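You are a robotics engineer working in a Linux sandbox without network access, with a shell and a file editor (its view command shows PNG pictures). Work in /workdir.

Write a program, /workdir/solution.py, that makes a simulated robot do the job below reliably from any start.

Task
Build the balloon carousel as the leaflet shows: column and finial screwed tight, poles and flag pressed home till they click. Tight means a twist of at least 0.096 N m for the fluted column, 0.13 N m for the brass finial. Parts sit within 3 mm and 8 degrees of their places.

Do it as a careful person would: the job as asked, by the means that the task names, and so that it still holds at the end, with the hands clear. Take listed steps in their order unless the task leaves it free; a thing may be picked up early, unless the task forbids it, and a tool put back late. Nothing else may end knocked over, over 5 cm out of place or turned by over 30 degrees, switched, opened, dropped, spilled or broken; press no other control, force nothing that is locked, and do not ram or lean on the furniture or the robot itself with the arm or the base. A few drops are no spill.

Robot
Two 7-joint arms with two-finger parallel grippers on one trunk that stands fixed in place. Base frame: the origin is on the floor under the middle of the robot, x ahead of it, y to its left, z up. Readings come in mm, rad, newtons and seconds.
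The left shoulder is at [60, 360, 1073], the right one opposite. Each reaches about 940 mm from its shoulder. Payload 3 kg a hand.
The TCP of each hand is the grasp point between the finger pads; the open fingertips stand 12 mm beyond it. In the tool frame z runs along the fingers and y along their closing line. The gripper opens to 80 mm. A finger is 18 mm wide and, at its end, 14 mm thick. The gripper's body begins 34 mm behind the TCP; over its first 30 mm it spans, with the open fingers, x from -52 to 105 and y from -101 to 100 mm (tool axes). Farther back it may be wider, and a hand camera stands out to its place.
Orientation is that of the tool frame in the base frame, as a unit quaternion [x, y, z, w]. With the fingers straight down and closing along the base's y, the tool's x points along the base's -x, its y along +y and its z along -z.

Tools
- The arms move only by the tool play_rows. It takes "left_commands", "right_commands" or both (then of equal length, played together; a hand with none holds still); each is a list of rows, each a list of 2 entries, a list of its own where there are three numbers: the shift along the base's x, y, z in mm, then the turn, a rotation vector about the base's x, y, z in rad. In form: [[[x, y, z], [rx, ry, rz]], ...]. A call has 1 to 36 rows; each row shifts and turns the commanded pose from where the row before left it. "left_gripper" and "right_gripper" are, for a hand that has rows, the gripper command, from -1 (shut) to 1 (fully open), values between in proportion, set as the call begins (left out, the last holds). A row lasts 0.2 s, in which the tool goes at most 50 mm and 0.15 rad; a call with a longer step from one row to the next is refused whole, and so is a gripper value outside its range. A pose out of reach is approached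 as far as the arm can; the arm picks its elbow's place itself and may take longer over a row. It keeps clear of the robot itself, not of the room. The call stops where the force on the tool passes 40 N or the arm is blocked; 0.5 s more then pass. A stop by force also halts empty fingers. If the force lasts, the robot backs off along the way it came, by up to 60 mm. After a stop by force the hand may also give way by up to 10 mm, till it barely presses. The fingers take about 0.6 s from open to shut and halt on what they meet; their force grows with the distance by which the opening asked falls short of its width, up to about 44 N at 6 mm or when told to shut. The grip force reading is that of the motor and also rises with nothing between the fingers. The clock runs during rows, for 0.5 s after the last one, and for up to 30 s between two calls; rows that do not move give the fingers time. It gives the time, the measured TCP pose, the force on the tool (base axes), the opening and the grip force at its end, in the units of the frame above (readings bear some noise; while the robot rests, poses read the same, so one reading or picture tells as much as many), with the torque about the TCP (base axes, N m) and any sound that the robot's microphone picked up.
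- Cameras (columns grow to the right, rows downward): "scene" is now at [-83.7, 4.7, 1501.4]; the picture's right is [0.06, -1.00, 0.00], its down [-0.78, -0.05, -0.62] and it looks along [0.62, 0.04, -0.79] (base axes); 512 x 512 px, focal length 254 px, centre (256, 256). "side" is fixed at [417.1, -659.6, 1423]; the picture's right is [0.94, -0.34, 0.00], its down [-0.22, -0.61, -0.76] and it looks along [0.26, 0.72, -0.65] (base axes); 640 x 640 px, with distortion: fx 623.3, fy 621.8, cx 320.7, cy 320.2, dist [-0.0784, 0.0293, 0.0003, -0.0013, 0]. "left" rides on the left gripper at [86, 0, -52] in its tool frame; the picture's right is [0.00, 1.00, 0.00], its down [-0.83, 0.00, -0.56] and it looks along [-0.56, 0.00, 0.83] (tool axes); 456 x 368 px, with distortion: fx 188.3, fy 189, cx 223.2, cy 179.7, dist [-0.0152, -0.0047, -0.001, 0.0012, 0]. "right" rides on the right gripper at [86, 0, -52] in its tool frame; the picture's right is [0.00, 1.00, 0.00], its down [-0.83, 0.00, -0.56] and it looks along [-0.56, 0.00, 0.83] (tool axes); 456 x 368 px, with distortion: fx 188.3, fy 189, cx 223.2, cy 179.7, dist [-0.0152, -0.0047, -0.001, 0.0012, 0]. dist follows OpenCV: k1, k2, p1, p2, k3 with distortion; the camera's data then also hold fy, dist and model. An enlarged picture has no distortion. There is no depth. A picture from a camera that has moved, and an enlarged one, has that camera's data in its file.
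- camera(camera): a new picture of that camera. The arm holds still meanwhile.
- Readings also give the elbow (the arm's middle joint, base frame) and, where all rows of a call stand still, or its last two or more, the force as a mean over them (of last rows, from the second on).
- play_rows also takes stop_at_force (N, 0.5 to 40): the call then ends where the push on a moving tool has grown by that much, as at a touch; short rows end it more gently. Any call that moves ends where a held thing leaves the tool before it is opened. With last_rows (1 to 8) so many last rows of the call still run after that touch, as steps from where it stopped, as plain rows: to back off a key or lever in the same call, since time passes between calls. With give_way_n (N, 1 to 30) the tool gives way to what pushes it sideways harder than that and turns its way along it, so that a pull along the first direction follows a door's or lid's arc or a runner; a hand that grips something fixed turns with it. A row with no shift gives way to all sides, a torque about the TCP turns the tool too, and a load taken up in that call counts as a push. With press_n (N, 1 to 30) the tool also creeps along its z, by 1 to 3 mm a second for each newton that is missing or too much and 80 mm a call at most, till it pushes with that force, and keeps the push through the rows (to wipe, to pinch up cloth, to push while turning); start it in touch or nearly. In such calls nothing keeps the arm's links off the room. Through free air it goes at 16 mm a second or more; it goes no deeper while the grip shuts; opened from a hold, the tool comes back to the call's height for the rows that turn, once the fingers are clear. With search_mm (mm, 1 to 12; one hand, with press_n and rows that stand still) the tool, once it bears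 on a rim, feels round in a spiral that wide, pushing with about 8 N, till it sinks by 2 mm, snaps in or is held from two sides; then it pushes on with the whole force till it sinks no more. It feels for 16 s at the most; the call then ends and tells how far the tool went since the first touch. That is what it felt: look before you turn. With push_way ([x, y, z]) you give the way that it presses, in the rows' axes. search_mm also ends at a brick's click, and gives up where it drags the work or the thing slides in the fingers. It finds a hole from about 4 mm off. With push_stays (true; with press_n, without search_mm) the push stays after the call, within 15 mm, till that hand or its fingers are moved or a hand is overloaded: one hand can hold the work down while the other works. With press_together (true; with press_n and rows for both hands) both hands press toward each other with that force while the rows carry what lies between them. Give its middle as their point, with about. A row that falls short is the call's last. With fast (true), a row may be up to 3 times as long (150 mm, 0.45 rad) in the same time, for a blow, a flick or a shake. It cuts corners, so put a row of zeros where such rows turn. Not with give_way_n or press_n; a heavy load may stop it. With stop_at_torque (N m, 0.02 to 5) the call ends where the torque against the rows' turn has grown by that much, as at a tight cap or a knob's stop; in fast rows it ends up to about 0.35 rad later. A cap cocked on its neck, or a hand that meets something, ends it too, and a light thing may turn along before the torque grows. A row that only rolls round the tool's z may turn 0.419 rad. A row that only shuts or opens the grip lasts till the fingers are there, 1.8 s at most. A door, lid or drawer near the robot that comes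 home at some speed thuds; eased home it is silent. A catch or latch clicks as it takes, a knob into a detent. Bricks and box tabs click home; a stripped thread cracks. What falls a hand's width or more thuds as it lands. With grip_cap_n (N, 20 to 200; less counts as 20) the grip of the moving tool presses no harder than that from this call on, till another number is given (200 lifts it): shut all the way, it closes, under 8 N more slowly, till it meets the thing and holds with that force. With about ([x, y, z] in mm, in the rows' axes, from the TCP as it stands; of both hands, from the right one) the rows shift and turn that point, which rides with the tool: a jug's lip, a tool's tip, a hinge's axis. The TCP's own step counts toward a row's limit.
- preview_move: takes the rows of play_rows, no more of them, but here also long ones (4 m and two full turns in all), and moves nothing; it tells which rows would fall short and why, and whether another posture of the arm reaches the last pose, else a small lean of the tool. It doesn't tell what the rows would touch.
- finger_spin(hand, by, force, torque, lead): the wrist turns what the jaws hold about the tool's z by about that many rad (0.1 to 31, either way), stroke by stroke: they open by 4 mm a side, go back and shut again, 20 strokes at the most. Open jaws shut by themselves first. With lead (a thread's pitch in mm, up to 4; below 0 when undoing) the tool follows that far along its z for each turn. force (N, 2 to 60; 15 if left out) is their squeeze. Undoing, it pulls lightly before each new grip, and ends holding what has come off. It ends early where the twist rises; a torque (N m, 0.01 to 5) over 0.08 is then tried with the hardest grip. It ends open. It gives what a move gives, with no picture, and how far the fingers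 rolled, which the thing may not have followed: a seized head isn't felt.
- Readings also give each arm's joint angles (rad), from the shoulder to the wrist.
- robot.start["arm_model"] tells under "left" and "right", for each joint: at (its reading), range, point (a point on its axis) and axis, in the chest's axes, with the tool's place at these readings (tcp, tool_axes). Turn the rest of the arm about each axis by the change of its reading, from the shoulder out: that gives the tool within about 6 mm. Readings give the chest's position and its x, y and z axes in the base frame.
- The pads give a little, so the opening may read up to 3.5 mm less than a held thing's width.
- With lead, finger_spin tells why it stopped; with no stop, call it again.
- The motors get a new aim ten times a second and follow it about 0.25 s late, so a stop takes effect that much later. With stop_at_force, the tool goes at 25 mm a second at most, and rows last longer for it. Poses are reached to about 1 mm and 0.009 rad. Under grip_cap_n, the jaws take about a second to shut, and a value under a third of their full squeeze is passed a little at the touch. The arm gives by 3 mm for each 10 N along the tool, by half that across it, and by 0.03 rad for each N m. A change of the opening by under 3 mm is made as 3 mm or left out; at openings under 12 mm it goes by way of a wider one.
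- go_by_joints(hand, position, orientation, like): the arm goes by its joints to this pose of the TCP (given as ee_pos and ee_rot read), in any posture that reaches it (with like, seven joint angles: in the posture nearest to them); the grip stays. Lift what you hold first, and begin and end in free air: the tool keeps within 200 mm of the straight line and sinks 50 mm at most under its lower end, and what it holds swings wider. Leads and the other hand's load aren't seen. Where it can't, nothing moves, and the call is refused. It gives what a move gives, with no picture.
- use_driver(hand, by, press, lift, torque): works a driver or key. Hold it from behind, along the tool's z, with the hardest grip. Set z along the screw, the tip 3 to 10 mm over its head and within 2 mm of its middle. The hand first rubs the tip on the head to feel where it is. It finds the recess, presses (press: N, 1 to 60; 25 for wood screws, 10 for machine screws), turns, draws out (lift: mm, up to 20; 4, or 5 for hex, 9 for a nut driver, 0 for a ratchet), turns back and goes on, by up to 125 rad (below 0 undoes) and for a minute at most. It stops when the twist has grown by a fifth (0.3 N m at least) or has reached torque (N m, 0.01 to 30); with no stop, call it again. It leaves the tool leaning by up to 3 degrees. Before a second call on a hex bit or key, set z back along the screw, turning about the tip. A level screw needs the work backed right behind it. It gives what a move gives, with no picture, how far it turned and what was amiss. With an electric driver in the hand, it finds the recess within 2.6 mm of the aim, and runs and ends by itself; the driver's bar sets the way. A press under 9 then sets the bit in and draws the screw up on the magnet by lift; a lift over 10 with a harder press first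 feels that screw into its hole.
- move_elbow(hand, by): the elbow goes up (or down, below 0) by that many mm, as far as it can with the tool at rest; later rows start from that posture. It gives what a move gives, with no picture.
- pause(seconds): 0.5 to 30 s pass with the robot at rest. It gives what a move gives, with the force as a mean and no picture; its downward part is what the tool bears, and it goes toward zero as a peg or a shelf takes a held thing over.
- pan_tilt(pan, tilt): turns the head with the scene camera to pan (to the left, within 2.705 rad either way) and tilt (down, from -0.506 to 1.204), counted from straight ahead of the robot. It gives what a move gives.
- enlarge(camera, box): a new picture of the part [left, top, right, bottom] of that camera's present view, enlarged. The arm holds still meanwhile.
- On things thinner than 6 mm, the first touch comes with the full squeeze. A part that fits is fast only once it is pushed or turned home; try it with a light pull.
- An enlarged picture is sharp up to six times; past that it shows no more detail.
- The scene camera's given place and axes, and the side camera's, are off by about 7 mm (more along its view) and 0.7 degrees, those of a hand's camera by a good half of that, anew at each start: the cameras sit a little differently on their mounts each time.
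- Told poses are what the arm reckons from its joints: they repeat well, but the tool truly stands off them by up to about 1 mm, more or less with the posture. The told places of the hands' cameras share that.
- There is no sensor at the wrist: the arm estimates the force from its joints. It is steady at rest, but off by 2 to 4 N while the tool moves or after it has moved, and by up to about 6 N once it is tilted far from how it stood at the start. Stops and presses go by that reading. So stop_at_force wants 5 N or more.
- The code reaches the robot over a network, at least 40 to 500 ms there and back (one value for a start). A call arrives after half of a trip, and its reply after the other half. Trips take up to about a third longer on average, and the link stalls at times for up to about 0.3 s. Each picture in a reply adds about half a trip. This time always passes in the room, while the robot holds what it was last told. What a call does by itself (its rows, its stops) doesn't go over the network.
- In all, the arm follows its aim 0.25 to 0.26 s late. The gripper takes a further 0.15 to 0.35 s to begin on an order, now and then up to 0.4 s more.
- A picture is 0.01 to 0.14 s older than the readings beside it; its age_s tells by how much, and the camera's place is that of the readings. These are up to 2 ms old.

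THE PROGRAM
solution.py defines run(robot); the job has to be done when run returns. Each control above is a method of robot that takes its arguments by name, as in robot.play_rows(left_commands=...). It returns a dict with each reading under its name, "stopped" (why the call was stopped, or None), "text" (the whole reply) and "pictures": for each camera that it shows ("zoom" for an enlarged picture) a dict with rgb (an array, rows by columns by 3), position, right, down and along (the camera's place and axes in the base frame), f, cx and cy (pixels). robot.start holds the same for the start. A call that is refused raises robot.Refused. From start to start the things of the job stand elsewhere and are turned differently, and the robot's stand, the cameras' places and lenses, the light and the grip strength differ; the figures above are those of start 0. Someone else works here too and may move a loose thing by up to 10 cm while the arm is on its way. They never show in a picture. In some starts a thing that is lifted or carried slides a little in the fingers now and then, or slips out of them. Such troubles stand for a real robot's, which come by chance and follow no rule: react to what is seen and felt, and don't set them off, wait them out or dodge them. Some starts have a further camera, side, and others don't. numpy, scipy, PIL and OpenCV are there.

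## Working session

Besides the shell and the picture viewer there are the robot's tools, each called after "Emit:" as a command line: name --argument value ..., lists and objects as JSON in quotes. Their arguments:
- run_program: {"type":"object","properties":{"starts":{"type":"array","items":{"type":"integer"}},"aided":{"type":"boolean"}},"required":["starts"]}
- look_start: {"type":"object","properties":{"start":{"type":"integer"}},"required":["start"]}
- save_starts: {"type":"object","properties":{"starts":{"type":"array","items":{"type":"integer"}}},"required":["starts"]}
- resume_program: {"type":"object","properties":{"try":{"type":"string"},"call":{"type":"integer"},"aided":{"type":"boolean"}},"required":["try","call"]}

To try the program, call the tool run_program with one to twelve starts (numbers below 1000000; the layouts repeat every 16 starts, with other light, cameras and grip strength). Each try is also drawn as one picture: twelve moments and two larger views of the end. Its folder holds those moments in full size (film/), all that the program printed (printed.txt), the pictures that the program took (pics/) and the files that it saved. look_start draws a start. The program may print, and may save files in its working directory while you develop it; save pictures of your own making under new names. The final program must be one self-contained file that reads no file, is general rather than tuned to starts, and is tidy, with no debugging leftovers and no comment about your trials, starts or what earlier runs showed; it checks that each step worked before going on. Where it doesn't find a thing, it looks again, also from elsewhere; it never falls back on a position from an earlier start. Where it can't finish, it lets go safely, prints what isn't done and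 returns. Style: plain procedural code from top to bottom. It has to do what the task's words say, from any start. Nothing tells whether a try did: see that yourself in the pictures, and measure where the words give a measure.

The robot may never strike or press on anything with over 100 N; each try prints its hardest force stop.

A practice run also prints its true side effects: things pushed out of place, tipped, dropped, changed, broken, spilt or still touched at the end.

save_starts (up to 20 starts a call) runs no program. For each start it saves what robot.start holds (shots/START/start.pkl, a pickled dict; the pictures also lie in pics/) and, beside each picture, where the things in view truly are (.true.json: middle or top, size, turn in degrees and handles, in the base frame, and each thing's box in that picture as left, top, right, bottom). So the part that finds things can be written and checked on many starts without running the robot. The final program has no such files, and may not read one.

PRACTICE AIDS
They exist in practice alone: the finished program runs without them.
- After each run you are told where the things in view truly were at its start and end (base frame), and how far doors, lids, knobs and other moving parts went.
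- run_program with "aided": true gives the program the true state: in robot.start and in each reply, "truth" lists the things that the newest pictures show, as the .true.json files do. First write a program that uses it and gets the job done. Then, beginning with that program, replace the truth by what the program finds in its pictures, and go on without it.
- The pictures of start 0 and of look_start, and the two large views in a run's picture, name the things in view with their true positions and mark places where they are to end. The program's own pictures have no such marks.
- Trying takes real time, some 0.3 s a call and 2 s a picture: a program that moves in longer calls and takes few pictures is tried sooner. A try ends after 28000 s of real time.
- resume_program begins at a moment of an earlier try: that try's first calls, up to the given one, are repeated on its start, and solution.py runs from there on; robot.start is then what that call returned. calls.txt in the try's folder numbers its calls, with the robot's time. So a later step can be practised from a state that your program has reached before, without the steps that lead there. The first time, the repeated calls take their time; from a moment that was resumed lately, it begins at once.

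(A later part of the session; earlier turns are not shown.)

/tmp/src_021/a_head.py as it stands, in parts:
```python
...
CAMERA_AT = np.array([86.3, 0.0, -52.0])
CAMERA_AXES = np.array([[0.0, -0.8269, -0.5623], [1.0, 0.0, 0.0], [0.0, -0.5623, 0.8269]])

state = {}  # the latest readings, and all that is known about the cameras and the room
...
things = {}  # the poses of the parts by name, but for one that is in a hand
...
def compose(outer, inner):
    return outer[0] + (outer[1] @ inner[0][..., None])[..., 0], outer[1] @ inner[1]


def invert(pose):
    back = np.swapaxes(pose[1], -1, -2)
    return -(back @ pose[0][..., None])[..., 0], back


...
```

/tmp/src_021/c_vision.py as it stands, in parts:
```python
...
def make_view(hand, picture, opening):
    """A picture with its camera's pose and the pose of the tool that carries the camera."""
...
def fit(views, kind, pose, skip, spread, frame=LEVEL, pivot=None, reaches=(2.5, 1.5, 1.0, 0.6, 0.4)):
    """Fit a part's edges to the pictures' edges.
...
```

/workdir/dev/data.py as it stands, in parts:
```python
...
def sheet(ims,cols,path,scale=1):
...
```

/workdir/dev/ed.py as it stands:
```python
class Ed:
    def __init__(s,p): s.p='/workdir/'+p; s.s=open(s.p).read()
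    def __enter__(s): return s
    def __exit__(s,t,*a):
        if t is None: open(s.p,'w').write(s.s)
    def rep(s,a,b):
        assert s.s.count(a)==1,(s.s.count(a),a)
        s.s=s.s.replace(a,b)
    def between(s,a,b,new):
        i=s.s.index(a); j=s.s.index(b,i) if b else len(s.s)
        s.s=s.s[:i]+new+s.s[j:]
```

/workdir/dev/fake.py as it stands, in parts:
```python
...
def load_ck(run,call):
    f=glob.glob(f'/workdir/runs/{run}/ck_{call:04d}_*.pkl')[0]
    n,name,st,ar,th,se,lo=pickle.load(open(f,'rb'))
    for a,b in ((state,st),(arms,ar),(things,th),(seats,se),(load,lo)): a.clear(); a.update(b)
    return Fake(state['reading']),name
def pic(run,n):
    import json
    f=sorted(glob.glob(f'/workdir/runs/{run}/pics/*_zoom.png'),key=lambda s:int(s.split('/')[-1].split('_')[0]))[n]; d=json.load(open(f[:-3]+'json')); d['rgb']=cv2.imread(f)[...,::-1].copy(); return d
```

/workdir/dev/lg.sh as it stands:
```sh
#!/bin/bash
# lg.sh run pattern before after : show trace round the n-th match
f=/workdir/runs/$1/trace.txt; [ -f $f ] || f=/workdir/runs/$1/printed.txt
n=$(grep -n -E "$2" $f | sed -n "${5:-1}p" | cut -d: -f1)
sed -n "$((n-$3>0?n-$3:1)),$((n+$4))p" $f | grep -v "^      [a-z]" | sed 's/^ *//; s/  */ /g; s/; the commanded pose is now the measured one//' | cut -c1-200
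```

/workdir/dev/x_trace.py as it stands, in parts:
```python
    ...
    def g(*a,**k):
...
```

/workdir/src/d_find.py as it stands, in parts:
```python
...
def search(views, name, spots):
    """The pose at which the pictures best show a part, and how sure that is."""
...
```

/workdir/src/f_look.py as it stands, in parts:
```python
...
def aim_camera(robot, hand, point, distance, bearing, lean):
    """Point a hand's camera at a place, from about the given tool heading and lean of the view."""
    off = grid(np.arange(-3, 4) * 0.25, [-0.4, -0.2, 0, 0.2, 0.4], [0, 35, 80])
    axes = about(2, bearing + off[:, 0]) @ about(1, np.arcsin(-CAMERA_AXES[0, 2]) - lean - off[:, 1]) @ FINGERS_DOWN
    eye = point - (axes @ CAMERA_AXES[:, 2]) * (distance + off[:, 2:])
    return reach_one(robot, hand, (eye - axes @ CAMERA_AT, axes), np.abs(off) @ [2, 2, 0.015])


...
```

View /workdir/runs/024_start52/film.png

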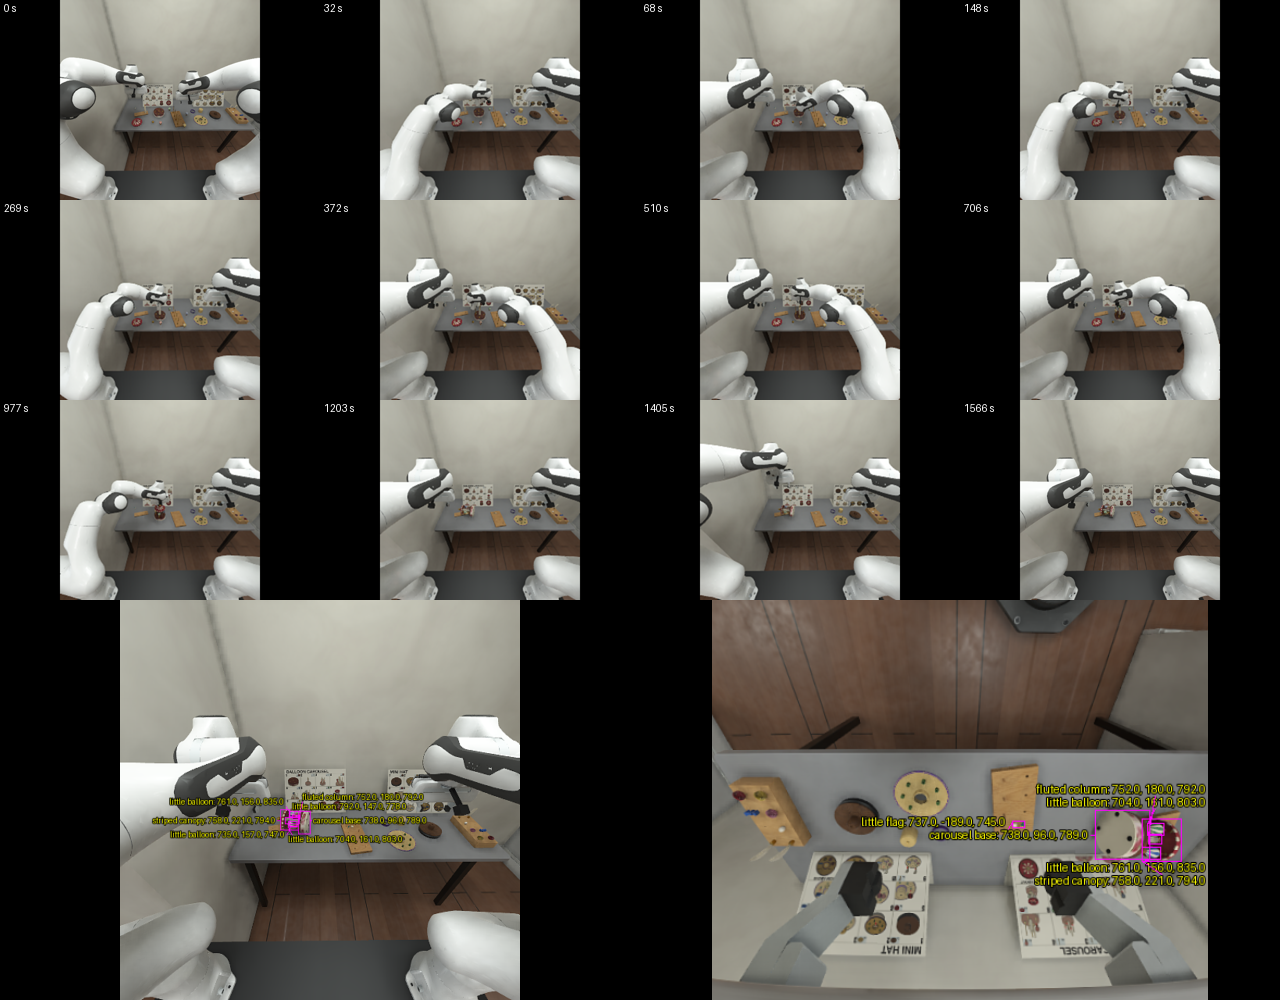

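```bash
cd /workdir && echo == 51; dev/lg.sh 024_start51 "^Looking" 16 0 | grep -v " fit \["; echo == 53; dev/lg.sh 024_start53 "^Looking" 34 0 | grep -v -E " fit \[|look_at_base"; echo; dev/lg.sh 024_start53 "^Looking" 10 0 2| grep -v -E "look_at_base"; echo == 54;  dev/lg.sh 024_start54 "^Looking" 12 0 | grep -v -E " fit \[|look_at_base"; dev/lg.sh 024_start54 "^Looking" 10 0 2| grep -v -E " fit \[|look_at_base"; dev/lg.sh 024_start54 "^Looking" 12 0 3| grep -v -E "look_at_base"
```

```text
== 51
878 498 look_at_base left -> None <[660.4 70.8 718. ] h20 t0.0>
878 499 look_at_tip left finial -> [660.52 70.43 919.04] 
878 499 look_at_seat [ 0. 0. 193.] -> [660.52 70.43 910.98] 
882 504 look_at_load -> 0.24 <[-9.6 -0. 11.9] h-87 t102.3><[659.6 71.1 959.3] h-25 t0.3>
882 505 look_at_base left -> None <[659.9 71.1 717.5] h20 t0.0>
882 506 look_at_tip left finial -> [660.16 70.34 918.56] 
882 506 look_at_seat [ 0. 0. 193.] -> [660.16 70.34 910.5 ] 
887 510 lower left 11.33 6 -> 0.43 z [662.4 79.4 923.3] F [3.4, 0.9, 1.8] op 12.6 clicks 0
890 513 look_at_base left 0.00 -> None <[660. 70.3 717.5] h20 t0.0>
890 514 inspect left flag 6 -> ! ?KeyError('flag')
890 514 fit_part flag -> ! 
Looking again, as the flag is not in its place.
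== 53
319 161 pick_up pole 1 {..} -> True right w 5.5 slant 0 <[ 0. -0. 109.3] h-93 t180.0>
325 164 carry {..} -> 24 
325 165 look_at_load -> 0.97 <[ -0. -0.1 109.2] h-93 t179.4><[733. 10.6 778.7] h-51 t0.8>
325 166 look_at_seat [ 0. 46. 31.] -> [734.87 8.86 750.14] 
332 172 lower right 16.76 6 -> 11.96 z [735.6 8.7 869.8] F [1.6, -0.7, 0.4] op 5.5 clicks 0
334 174 look_at_load -> 0.96 <[ -0.1 -0.2 109.1] h-93 t179.1><[735. 7.9 776.9] h-51 t0.9>
334 175 look_at_seat [ 0. 46. 31.] -> [734.93 8.96 749.93] 
340 179 lower right 16.76 6 -> 12.56 z [735.1 9.3 870.1] F [0.0, -1.2, -0.2] op 5.5 clicks 0
360 182 lower right 9.17 6 -> 9.17 z [734. 12.8 868.2] F [0.6, -1.7, 0.5] op 5.5 clicks 0
361 184 look_at_load -> 0.84 <[ -0.1 -0.1 107. ] h-93 t179.0><[734. 12.4 778.6] h-51 t1.1>
361 185 look_at_seat [ 0. 46. 31.] -> [734.95 8.89 749.98] 
365 189 look_at_load -> 0.76 <[ -0.1 -0.2 107.2] h-93 t178.8><[735. 8.7 777.2] h-51 t1.3>
365 190 look_at_seat [ 0. 46. 31.] -> [734.97 9.07 750.16] 
372 196 lower right 16.48 6 -> 12.18 z [734.5 9.5 868. ] F [0.7, -0.4, 1.1] op 5.5 clicks 0
392 199 lower right 9.18 6 -> 8.88 z [732.9 10.6 866.2] F [1.2, -2.6, 1.2] op 5.5 clicks 0
394 201 look_at_load -> 0.86 <[ -0.1 -0. 105.3] h-93 t178.6><[732. 10.3 778.7] h-51 t1.4>
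394 202 look_at_seat [ 0. 46. 31.] -> [734.67 8.99 750.12] 
398 207 look_at_load -> 0.80 <[ -0.1 -0.1 105.3] h-93 t178.5><[734.5 8.2 777.5] h-51 t1.5>
398 208 look_at_seat [ 0. 46. 31.] -> [734.65 8.95 750.1 ] 
406 214 lower right 16.91 6 -> 12.21 z [734.5 8.7 866.1] F [1.0, 0.2, 0.6] op 5.5 clicks 0
426 217 lower right 9.11 6 -> 8.71 z [735.8 9.3 864.1] F [1.0, 0.3, 0.0] op 5.5 clicks 0
428 218 fit_part pole 1 -> ! 
Looking again, as the pole 1 does not go in.

468 249 look_at_seat [ 0. 46. 31.] -> [734.91 9.04 749.93] 
474 252 lower right 16.57 6 -> 10.77 z [734.2 9.9 862.9] F [2.1, 0.0, -1.0] op 5.5 clicks 0
494 255 lower right 6.37 6 -> 6.47 z [732.8 9.6 860.1] F [3.6, -0.7, -0.4] op 5.5 clicks 0
497 256 press right 20 -> None z [734.8 11.7 859.3] F [3.8, 1.4, 18.5] op 5.5 clicks 0
500 259 fit [1] base <[698.7 -19.7 719. ] h-51 t0.0> [1] [6] -> (<[698.8 -19.8 719. ] h-51 t0.0>,0.83) 
500 260 fit [1] pole <[734.6 9. 749.2] h-48 t0.0> [1] [6] pivot=0 -> (<[734.6 9. 748.3] h-48 t0.8>,0.25) 
500 260 inspect right pole 1 7 -> ! ?KeyError('pole 1')
500 260 fit_part pole 1 -> ! 
Looking again, as the pole 1 is not in its place.
== 54
552 263 lower right 20.07 6 -> 19.97 z [662.8 -4.3 870.5] F [-0.4, -0.8, 0.8] op 5.1 clicks 0
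573 266 lower right 17.58 6 -> 17.58 z [662.3 -2.1 869.6] F [-1.1, 0.5, -1.9] op 5.1 clicks 0
574 268 look_at_load -> 0.43 <[-0.4 0. 97.9] h-145 t178.6><[662.7 -2.4 781. ] h-90 t1.6>
574 269 look_at_seat [46. 0. 31.] -> [662.13 -5.19 750.73] 
580 274 look_at_load -> 0.39 <[-0.4 0.2 97.7] h-145 t178.5><[662.3 -5.6 778.5] h-90 t1.5>
580 275 look_at_seat [46. 0. 31.] -> [662.24 -5.1 750.61] 
*** play_rows ['stopped in row 1 (right hand): the force on the tool passed its limit at 40 N (the readings are from after the stop)']
587 279 fit_part pole 4 -> ! 
Looking again, as stopped in row 1 (right hand): the force on the tool passed its limit at 40 N (the readings are from after the stop).
677 328 look_at_load -> 0.37 <[-0.4 0.3 89.3] h-145 t178.1><[661.2 -1.1 785.6] h-90 t2.1>
677 329 look_at_seat [46. 0. 31.] -> [662.08 -5.24 750.72] 
684 334 look_at_load -> 0.36 <[-0.4 0.8 88. ] h-145 t177.9><[661.6 -4.7 779. ] h-90 t2.1>
684 335 look_at_seat [46. 0. 31.] -> [662.24 -5.28 750.65] 
*** play_rows ['stopped in row 1 (right hand): the force on the tool passed its limit at 40 N (the readings are from after the stop)']
690 338 fit_part pole 4 -> ! 
Looking again, as stopped in row 1 (right hand): the force on the tool passed its limit at 40 N (the readings are from after the stop).
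743 373 look_at_seat [46. 0. 31.] -> [662.41 -5.31 750.62] 
750 378 look_at_load -> 0.33 <[-0.4 1.2 91.9] h-145 t177.7><[662.4 -5.1 774. ] h-90 t2.2>
750 379 fit [1] base <[650.3 38.7 719.7] h-75 t0.0> [1] [6] -> (<[650.4 38.8 719.7] h-75 t0.0>,0.85) 
750 379 look_at_seat [46. 0. 31.] -> [662.49 -5.56 750.66] 
756 382 lower right 16.18 6 -> 4.58 z [662.6 -5. 845.7] F [-3.5, -0.6, 7.1] op 5.1 clicks 0
760 383 press right 20 -> None z [663.3 -3.4 845.4] F [-6.0, -0.6, 19.4] op 5.3 clicks 0
764 386 fit [1] base <[650. 38.8 719.7] h-75 t0.0> [1] [6] -> (<[650.2 38.9 719.6] h-75 t0.0>,0.82) 
764 387 fit [1] pole <[663.5 -4.6 750.4] h-90 t0.0> [1] [6] pivot=0 -> (<[663.3 -4.7 748.9] h-90 t0.4>,0.19) 
764 387 inspect right pole 4 7 -> ! ?KeyError('pole 4')
764 387 fit_part pole 4 -> ! 
Looking again, as the pole 4 is not in its place.
```

```bash
cd /workdir && grep -E "lower (left|right) 1[5-9]|lower (left|right) [2-9]\.|press (left|right)|inspect .* pole" runs/024_start5[0-3]/printed.txt runs/024_start5[4579]/printed.txt runs/024_start48/printed.txt | sed 's/.*start//; s/.printed.txt: */ /; s/  */ /g' | awk '$3<330' | cut -c1-125 | grep -E "^(50|55|57|53|54)" | head -90; dev/lg.sh 024_start54 "pick_up pole 4" 3 14 | grep -v -E " fit \[|look_at_base"
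```

```text
50 131 72 lower left 17.84 6 -> 5.54 z [676.1 10.4 882.7] F [0.8, 2.7, 1.6] op 5.1 clicks 0
50 310 147 lower right 16.42 6 -> 2.72 z [693.4 54.2 860.3] F [-1.2, -0.9, 7.0] op 5.5 clicks 0
50 313 148 press right 20 -> None z [694. 55.2 859. ] F [-4.2, -2.5, 18.7] op 5.5 clicks 1
50 317 152 inspect right pole 1 7 -> -0.62 <[46. 0. 31.] h120 t0.0> over 0.0
50 346 174 lower right 15.55 6 -> 2.35 z [722.1 -5.4 860.2] F [0.9, -0.8, 5.0] op 5.5 clicks 0
50 349 175 press right 20 -> None z [723.4 -4.5 859. ] F [-0.5, -3.5, 20.0] op 5.5 clicks 1
50 353 179 inspect right pole 2 7 -> -1.26 <[ 0. -46. 31.] h165 t0.0> over 0.0
50 391 204 lower right 17.13 6 -> 2.53 z [634.2 24.3 860.5] F [-0.4, -2.1, 6.0] op 5.5 clicks 0
50 394 205 press right 20 -> None z [634.4 24.8 859.1] F [-3.7, -4.5, 19.5] op 5.5 clicks 1
50 397 209 inspect right pole 3 7 -> -0.26 <[ 0. 46. 31.] h45 t0.0> over 0.0
50 437 236 lower left 16.24 6 -> 2.44 z [662.3 -34.6 862.6] F [1.1, -0.1, 3.7] op 5.5 clicks 0
50 440 237 press left 20 -> None z [663.5 -35.3 861.3] F [-3.1, 2.5, 20.2] op 5.5 clicks 1
50 444 241 inspect left pole 4 7 -> 0.21 <[-46. 0. 31.2] h-90 t0.0> over 0.2
53 157 95 lower left 17.05 6 -> 4.65 z [699.8 -19.4 882.4] F [-1.6, 0.4, -0.1] op 5.2 clicks 0
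53 332 172 lower right 16.76 6 -> 11.96 z [735.6 8.7 869.8] F [1.6, -0.7, 0.4] op 5.5 clicks 0
53 340 179 lower right 16.76 6 -> 12.56 z [735.1 9.3 870.1] F [0.0, -1.2, -0.2] op 5.5 clicks 0
53 360 182 lower right 9.17 6 -> 9.17 z [734. 12.8 868.2] F [0.6, -1.7, 0.5] op 5.5 clicks 0
53 372 196 lower right 16.48 6 -> 12.18 z [734.5 9.5 868. ] F [0.7, -0.4, 1.1] op 5.5 clicks 0
53 392 199 lower right 9.18 6 -> 8.88 z [732.9 10.6 866.2] F [1.2, -2.6, 1.2] op 5.5 clicks 0
53 406 214 lower right 16.91 6 -> 12.21 z [734.5 8.7 866.1] F [1.0, 0.2, 0.6] op 5.5 clicks 0
53 426 217 lower right 9.11 6 -> 8.71 z [735.8 9.3 864.1] F [1.0, 0.3, 0.0] op 5.5 clicks 0
53 467 246 lower right 16.83 6 -> 11.23 z [735. 9.8 863.4] F [0.4, 0.1, 1.5] op 5.5 clicks 0
53 474 252 lower right 16.57 6 -> 10.77 z [734.2 9.9 862.9] F [2.1, 0.0, -1.0] op 5.5 clicks 0
53 494 255 lower right 6.37 6 -> 6.47 z [732.8 9.6 860.1] F [3.6, -0.7, -0.4] op 5.5 clicks 0
53 497 256 press right 20 -> None z [734.8 11.7 859.3] F [3.8, 1.4, 18.5] op 5.5 clicks 0
53 500 260 inspect right pole 1 7 -> ! ?KeyError('pole 1')
54 148 71 lower left 17.40 6 -> 5.10 z [649.6 38.5 882.5] F [0.5, -1.6, 0.7] op 5.0 clicks 0
54 342 145 lower right 16.78 6 -> 2.48 z [695.1 52.6 862. ] F [-1.5, -3.2, 2.4] op 5.1 clicks 0
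54 346 146 press right 20 -> None z [696. 52.9 861. ] F [-3.4, -2.4, 19.7] op 5.1 clicks 1
54 350 150 inspect right pole 1 7 -> -0.88 <[ 0. 46. 31.] h-15 t0.0> over 0.0
54 395 175 lower right 16.83 6 -> 3.03 z [637.3 83.4 862.5] F [-1.7, -2.2, 4.6] op 5.1 clicks 0
54 399 176 press right 20 -> None z [637.4 84. 861.2] F [-8.0, -5.2, 19.6] op 5.3 clicks 1
54 402 180 inspect right pole 2 7 -> -0.30 <[-46. 0. 31.] h-75 t0.0> over 0.0
54 442 203 lower right 16.15 6 -> 12.45 z [605.9 26.9 870.8] F [0.6, -1.2, -0.2] op 5.1 clicks 0
54 450 209 lower right 16.67 6 -> 2.47 z [605.9 27.6 861.1] F [-2.6, -1.0, 9.3] op 5.1 clicks 0
54 454 210 press right 20 -> None z [605.3 27.9 859.6] F [-9.4, -4.1, 19.2] op 5.1 clicks 1
54 458 214 inspect right pole 3 7 -> 1.34 <[ 0. -46. 32.3] h75 t0.0> over 1.3
54 507 241 lower right 16.06 6 -> 12.96 z [662.5 -4.9 871.6] F [-1.4, 0.0, 0.1] op 5.1 clicks 0
54 515 247 lower right 16.20 6 -> 13.20 z [663.6 -4.2 871.6] F [-0.2, -0.2, -0.5] op 5.1 clicks 0
54 573 266 lower right 17.58 6 -> 17.58 z [662.3 -2.1 869.6] F [-1.1, 0.5, -1.9] op 5.1 clicks 0
54 644 314 lower right 19.91 6 -> 19.51 z [663.5 -5.1 866.3] F [-0.8, -0.2, -2.0] op 5.1 clicks 0
54 676 326 lower right 17.07 6 -> 16.97 z [660.6 -1.3 864.5] F [-0.5, -1.0, -0.1] op 5.1 clicks 0
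55 110 73 lower left 17.79 6 -> 5.29 z [667.6 -9.2 881.8] F [-0.1, -0.4, 1.6] op 4.9 clicks 0
55 273 152 lower right 16.08 6 -> 2.48 z [686.7 35. 859.9] F [-1.8, -0.5, 6.1] op 5.3 clicks 0
55 276 153 press right 20 -> None z [687.2 36.4 858.5] F [-5.6, -2.6, 19.0] op 5.3 clicks 1
55 279 157 inspect right pole 1 7 -> -2.24 <[46. 0. 31.] h-166 t0.0> over 0.0
55 300 175 lower right 16.69 6 -> 2.19 z [712.2 -26.5 859.9] F [-0.3, -0.6, 3.9] op 5.3 clicks 0
55 303 176 press right 20 -> None z [712.8 -27.1 858.6] F [-4.9, -4.2, 19.9] op 5.3 clicks 1
55 306 180 inspect right pole 2 7 -> -0.91 <[ 0. -46. 31.] h-15 t0.0> over 0.0
55 337 205 lower right 16.14 6 -> 2.84 z [626. 8.3 860.7] F [-1.2, -1.4, 5.0] op 4.9 clicks 0
55 340 206 press right 20 -> None z [626. 8.2 859.5] F [-8.5, -5.7, 19.3] op 5.3 clicks 1
55 343 210 inspect right pole 3 7 -> 0.13 <[ 0. 46. 31.1] h105 t0.0> over 0.1
55 449 276 lower right 16.75 6 -> 9.55 z [652.7 -51.6 868.8] F [-1.1, -0.3, 1.3] op 4.9 clicks 0
55 455 283 lower right 16.26 6 -> 2.26 z [651.6 -52.2 859.1] F [-1.8, -1.4, 2.9] op 4.9 clicks 0
55 458 284 press right 20 -> None z [652.9 -51.9 857.9] F [-6.4, -4.6, 19.3] op 4.9 clicks 1
55 461 288 inspect right pole 4 7 -> 0.52 <[-46. 0. 31.5] h-45 t0.0> over 0.5
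57 163 92 lower left 18.11 6 -> 4.51 z [687.8 30.7 883. ] F [-6.0, -1.4, 7.5] op 5.2 clicks 0
57 346 174 lower right 16.58 6 -> 2.78 z [723. 54.2 861.3] F [-1.8, -2.5, 5.0] op 5.5 clicks 0
57 349 175 press right 20 -> None z [724.5 55.2 859.1] F [-2.9, -3.5, 19.4] op 5.5 clicks 1
57 353 179 inspect right pole 1 7 -> -0.71 <[-46. 0. 31.] h-90 t0.0> over 0.0
57 389 201 lower right 16.79 6 -> 2.89 z [660.1 71.1 860.7] F [-2.0, -2.4, 5.4] op 5.5 clicks 0
57 392 202 press right 20 -> None z [660.4 71.9 859.3] F [-6.6, -5.9, 20.9] op 5.5 clicks 1
57 396 206 inspect right pole 2 7 -> 0.29 <[ 0. -46. 31.3] h-45 t0.0> over 0.3
57 435 231 lower right 17.26 6 -> 3.26 z [643.8 8.3 860.8] F [-1.3, -3.1, 5.6] op 5.5 clicks 0
57 438 232 press right 20 -> None z [643.8 8.8 857.4] F [-5.9, -4.8, 19.5] op 5.5 clicks 1
57 442 236 inspect right pole 3 7 -> -0.39 <[46. 0. 31.] h-180 t0.0> over 0.0
57 485 263 lower right 16.75 6 -> 3.15 z [706.2 -8.5 862.8] F [-2.3, -3.0, 3.6] op 5.5 clicks 0
57 488 264 press right 20 -> None z [706.4 -8.2 861.3] F [-6.0, -4.0, 18.0] op 5.5 clicks 1
57 492 268 inspect right pole 4 7 -> -1.05 <[ 0. 46. 31.] h150 t0.0> over 0.0
458 214 fit_part pole 3 -> None 
467 219 locate [1] pole 4 -> 1.25 <[ 639. -221. 726.5] h131 t0.0>
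477 224 lower right 44.32 -> -0.18 z [ 639. -221.5 836.3] F [-0.8, -1.3, 0.0] op 19.0 clicks 1
478 225 pick_up pole 4 {..} -> True right w 5.1 slant 0 <[ 0. -0. 109.7] h-146 t180.0>
497 233 carry {..} -> 23 
497 234 look_at_load -> 0.67 <[ -0.1 -0.2 109.4] h-145 t179.4><[662. -5.4 779.2] h-90 t0.6>
497 235 look_at_seat [46. 0. 31.] -> [662.17 -5.47 750.72] 
507 241 lower right 16.06 6 -> 12.96 z [662.5 -4.9 871.6] F [-1.4, 0.0, 0.1] op 5.1 clicks 0
509 243 look_at_load -> 0.65 <[ -0.2 -0.3 109.4] h-145 t179.1><[661.5 -5.6 777.5] h-90 t0.9>
509 244 look_at_seat [46. 0. 31.] -> [662.27 -5.16 750.5 ] 
515 247 lower right 16.20 6 -> 13.20 z [663.6 -4.2 871.6] F [-0.2, -0.2, -0.5] op 5.1 clicks 0
536 250 lower right 10.70 6 -> 10.80 z [662.3 -1.1 870.7] F [-2.5, -1.9, -1.5] op 5.1 clicks 0
538 252 look_at_load -> 0.55 <[ -0.2 -0.2 104.8] h-145 t178.9><[661.4 -2.1 782.3] h-90 t1.0>
```

```bash
cd /workdir && cat >> dev/fake.py <<'E'
def pic_at(run,call):
    """the zoom picture taken by a call"""
    L=[l.split() for l in open(f'/workdir/runs/{run}/calls.txt')]
    k=[int(l[0]) for l in L if l[-1]=='enlarge'].index(call)
    return pic(run,k)
E
cat > /tmp/t.py <<'E'
exec(open('/workdir/dev/fake.py').read())
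ims=[pic_at('024_start53',c)['rgb'] for c in (165,166,174,260)]+[pic_at('024_start54',c)['rgb'] for c in (234,235,252,387)]
print([i.shape for i in ims])
sheet([cv2.resize(i,(480,393),interpolation=cv2.INTER_AREA) for i in ims],4,'/tmp/m.png',1)
E
python3 /tmp/t.py
```

```text
[(373, 456, 3), (373, 456, 3), (373, 456, 3), (373, 456, 3), (373, 456, 3), (373, 456, 3), (373, 456, 3), (373, 456, 3)]
```

View /tmp/m.png

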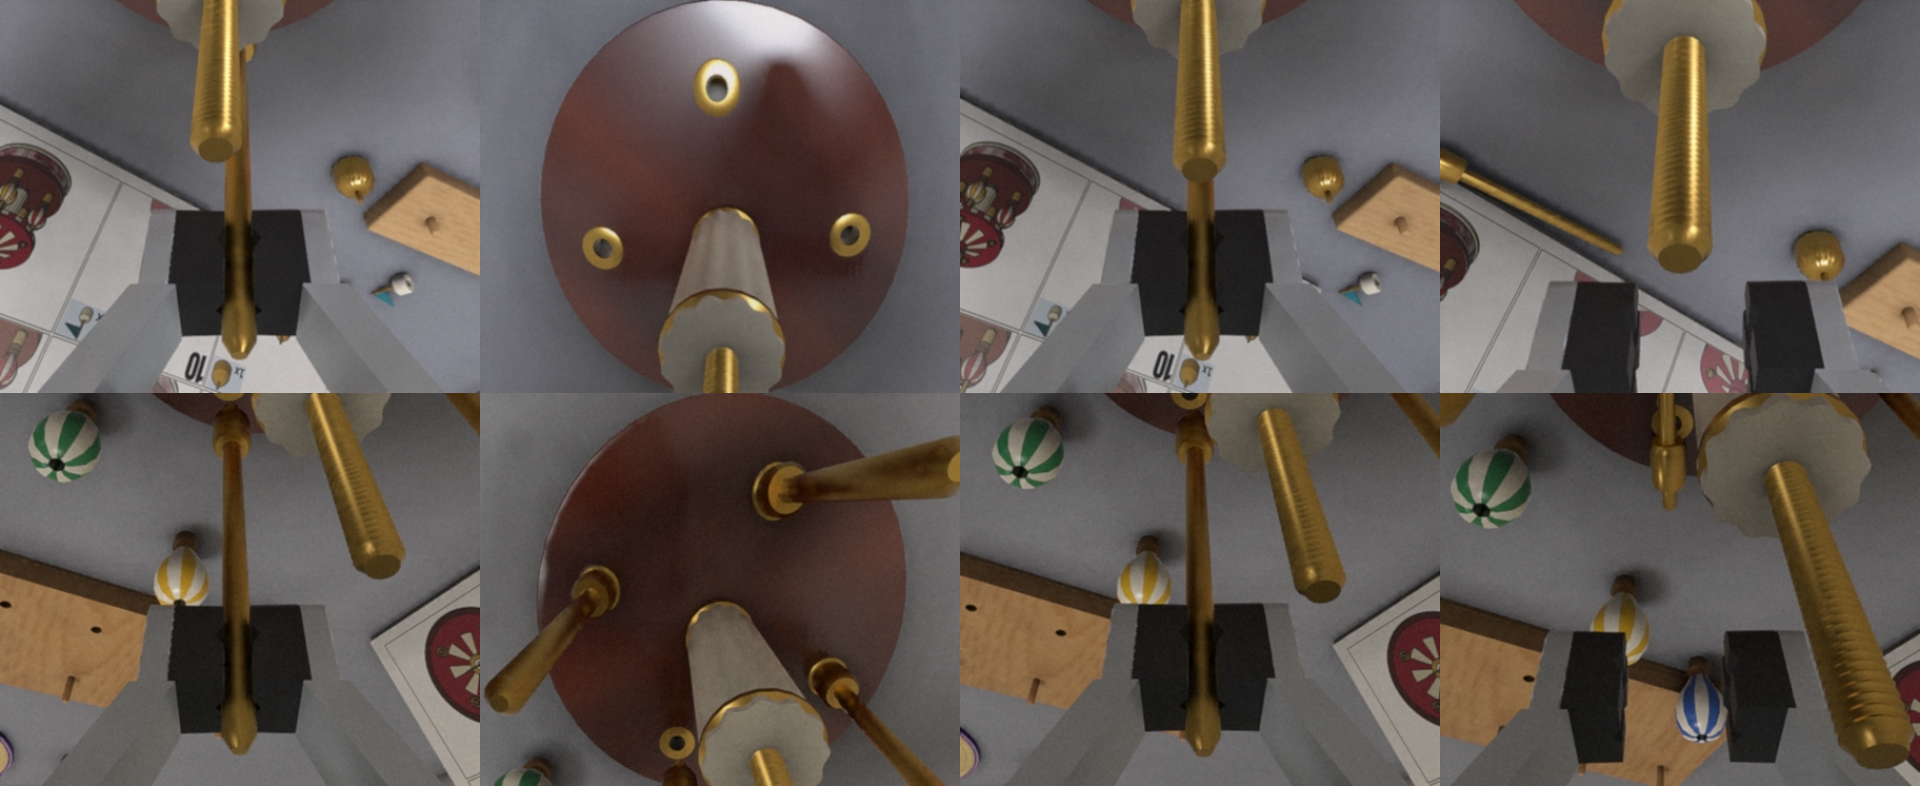

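```bash
cd /workdir && python3 - <<'E'
import sys; sys.path.insert(0,'/workdir/dev')
from ed import Ed
with Ed('src/a_head.py') as e:
    e.rep('CAMERA_AXES = np.array([[0.0, -0.8269, -0.5623], [1.0, 0.0, 0.0], [0.0, -0.5623, 0.8269]])','CAMERA_LEAN = 0.5972\nCAMERA_AXES = Rotation.from_euler("zy", [np.pi / 2, -CAMERA_LEAN]).as_matrix()')
with Ed('src/f_look.py') as e:
    e.rep('np.arcsin(-CAMERA_AXES[0, 2]) - lean','CAMERA_LEAN - lean')
E
cat > /tmp/t.py <<'E'
exec(open('/workdir/dev/fake.py').read())
print(CAMERA_AXES.round(4))
import re
ims=[]
for s in (50,51,52,53,54,55,57,58,59,48):
    run=f'024_start{s}'; L=open(f'/workdir/runs/{run}/printed.txt').read().split('\n')
    for f in sorted(glob.glob(f'/workdir/runs/{run}/ck_*_pole*.pkl')):
        c0=int(f.split('ck_')[1][:4]); r,name=load_ck(run,c0)
        seq=[l for l in L if re.match(r' *\d+ +\d+ ',l) and int(l.split()[1])>c0]
        pk=[l for l in seq if ' pick_up pole' in l][:1]; ll=[l for l in seq if ' look_at_load' in l][:1]; lo=[l for l in seq if re.search(r'lower \w+ 1[5-9].\d+ 6',l)][:1]
        if not(pk and ll and lo) or 'True' not in pk[0] or 'slant 0 ' not in pk[0] and 'slant -0 ' not in pk[0] or int(pk[0].split()[1])>c0+25: continue
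        hand=pk[0].split('True ')[1].split()[0]; c=int(ll[0].split()[1]); h=float(re.search(r'<\[ *\S+ +\S+ +([\d.]+)',pk[0])[1])
        things.pop(name); state['table']=state['levels'][hand]
        v=make_view(hand,pic_at(run,c),5.4); vb=make_view(hand,pic_at(run,c+1),5.4)
        held=(np.array([0,0,h]),np.diag([1.,-1,-1])); fr=v['tool'][1]
        p,su=fit([v],'pole',compose(v['tool'],held),['pole'],[.25,.5,4,.02,.03,.05],fr,110,(2.5,2,1.5,1,.6,.4))
        q=compose(invert(v['tool']),p); g=q[0]+q[1][:,2]*110
        print(s,name,hand,'h',h,'tip',q[0].round(1),'grip',g.round(1),round(su,2),'left',lo[0].split('-> ')[1].split()[0])
E
python3 /tmp/t.py
```

```text
[[ 0.   -0.83 -0.56]
 [ 1.    0.    0.  ]
 [ 0.   -0.56  0.83]]
50 pole 1 right h 110.6 tip [ -1.5  -0.  110.1] grip [-0.  -0.5  0.1] 0.9 left 2.72
50 pole 2 right h 110.1 tip [ -1.2  -0.6 110.3] grip [-0.  -0.5  0.3] 0.77 left 2.35
50 pole 3 right h 110.6 tip [ -0.1  -0.4 110. ] grip [-0.  -0.4  0. ] 0.82 left 2.53
50 pole 4 left h 109.7 tip [ -2.4   0.7 110.4] grip [-0.   0.5  0.4] 0.79 left 2.44
51 pole 1 right h 109.8 tip [  0.3  -0.  109.2] grip [ 0.   0.  -0.8] 0.55 left 3.29
51 pole 2 right h 109.6 tip [ -0.3  -0.3 109.5] grip [-0.   0.  -0.5] 0.97 left 3.21
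51 pole 3 left h 109.5 tip [ -0.1   1.5 109.6] grip [ 0.  -0.1 -0.4] 0.97 left 2.35
51 pole 4 right h 109.4 tip [ -0.1  -0.2 109.2] grip [-0.   0.1 -0.8] 0.56 left 9.51
52 pole 1 right h 111.2 tip [ -0.3   0.2 110.9] grip [-0.  -0.3  0.9] 0.81 left 2.79
52 pole 2 right h 109.8 tip [ -0.5  -0.  108.7] grip [-0.  -0.3 -1.3] 0.81 left 12.08
52 pole 3 right h 109.2 tip [  0.9  -0.2 108.6] grip [-0.  -0.1 -1.4] 0.86 left 2.80
52 pole 4 left h 109.7 tip [  0.5   0.1 110.6] grip [-0.   0.2  0.6] 0.72 left 1.47
53 pole 1 right h 109.3 tip [ -1.1  -0.1 109.2] grip [-0.  -0.3 -0.8] 0.97 left 11.96
53 pole 1 right h 109.6 tip [  0.1   0.2 110. ] grip [-0.  -0.3 -0. ] 0.91 left 2.75
53 pole 1 right h 110.2 tip [  0.1   0.2 110. ] grip [-0.  -0.3 -0. ] 0.89 left 2.75
53 pole 2 right h 109.3 tip [  0.2  -0.3 108.9] grip [-0.  -0.2 -1.1] 0.84 left 2.84
53 pole 2 right h 109.5 tip [  0.4  -0.3 108.9] grip [-0.  -0.2 -1.1] 0.83 left 2.84
54 pole 1 right h 110.0 tip [  0.7   0.3 110.3] grip [-0.  -0.3  0.3] 0.71 left 2.48
54 pole 2 right h 110.6 tip [ -0.1   0.2 110.3] grip [-0.  -0.4  0.3] 0.87 left 3.03
54 pole 3 right h 109.6 tip [  0.9  -0.8 109.2] grip [ 0.  -0.2 -0.8] 0.71 left 12.45
54 pole 4 right h 109.7 tip [ -1.7  -0.1 109.4] grip [-0.  -0.4 -0.6] 0.73 left 12.96
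55 pole 1 right h 109.6 tip [  0.2   0.  109.9] grip [-0.  -0.1 -0.1] 0.78 left 2.48
55 pole 2 right h 109.8 tip [  1.4  -0.1 110.1] grip [-0.  -0.1  0.1] 0.86 left 2.19
55 pole 3 right h 110.8 tip [  0.1  -1.  110.1] grip [-0.  -0.   0.1] 0.74 left 2.84
55 pole 4 right h 109.2 tip [  2.3   0.1 109.5] grip [-0.  -0.2 -0.5] 0.74 left 9.55
57 pole 1 right h 110.0 tip [  0.2   1.  109.5] grip [ 0.  -0.  -0.5] 0.99 left 2.78
57 pole 2 right h 109.4 tip [  0.   -0.2 108.9] grip [ 0.  -0.  -1.1] 0.95 left 2.89
57 pole 3 right h 109.6 tip [ -0.4  -0.3 108.5] grip [-0.  -0.  -1.5] 0.76 left 3.26
57 pole 4 right h 111.0 tip [ -0.6   0.3 110.6] grip [-0.   0.   0.6] 0.81 left 3.15
58 pole 1 right h 109.1 tip [  0.4  -3.6 108.5] grip [ 0.  -1.5 -1.5] 0.79 left 12.56
58 pole 2 right h 110.9 tip [ -1.   -4.3 111.6] grip [-0.  -0.7  1.7] 0.65 left 2.56
58 pole 3 right h 110.0 tip [ -1.   -1.1 108.9] grip [-0.  -0.9 -1.1] 0.84 left 3.13
58 pole 4 left h 109.5 tip [  0.1  -0.1 109.9] grip [-0.   0.3 -0.1] 0.94 left 2.36
59 pole 1 right h 109.4 tip [  0.    0.4 108.9] grip [ 0.  -0.2 -1.1] 0.89 left 3.15
59 pole 2 right h 109.5 tip [  0.6  -0.  109.4] grip [-0.  -0.2 -0.6] 0.82 left 2.98
59 pole 3 right h 109.2 tip [  1.3  -0.1 109. ] grip [ 0.  -0.2 -1. ] 0.92 left 2.93
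59 pole 4 right h 110.8 tip [  1.1   0.1 110.8] grip [ 0.  -0.2  0.9] 0.77 left 2.59
48 pole 1 right h 109.9 tip [  0.   -0.2 109.8] grip [ 0.  -0.1 -0.2] 0.98 left 2.78
48 pole 2 right h 109.2 tip [  0.8  -0.4 108.9] grip [-0.  -0.1 -1.1] 0.69 left 3.07
48 pole 3 right h 109.9 tip [  1.   -0.3 109.8] grip [-0.  -0.1 -0.2] 0.72 left 2.71
```

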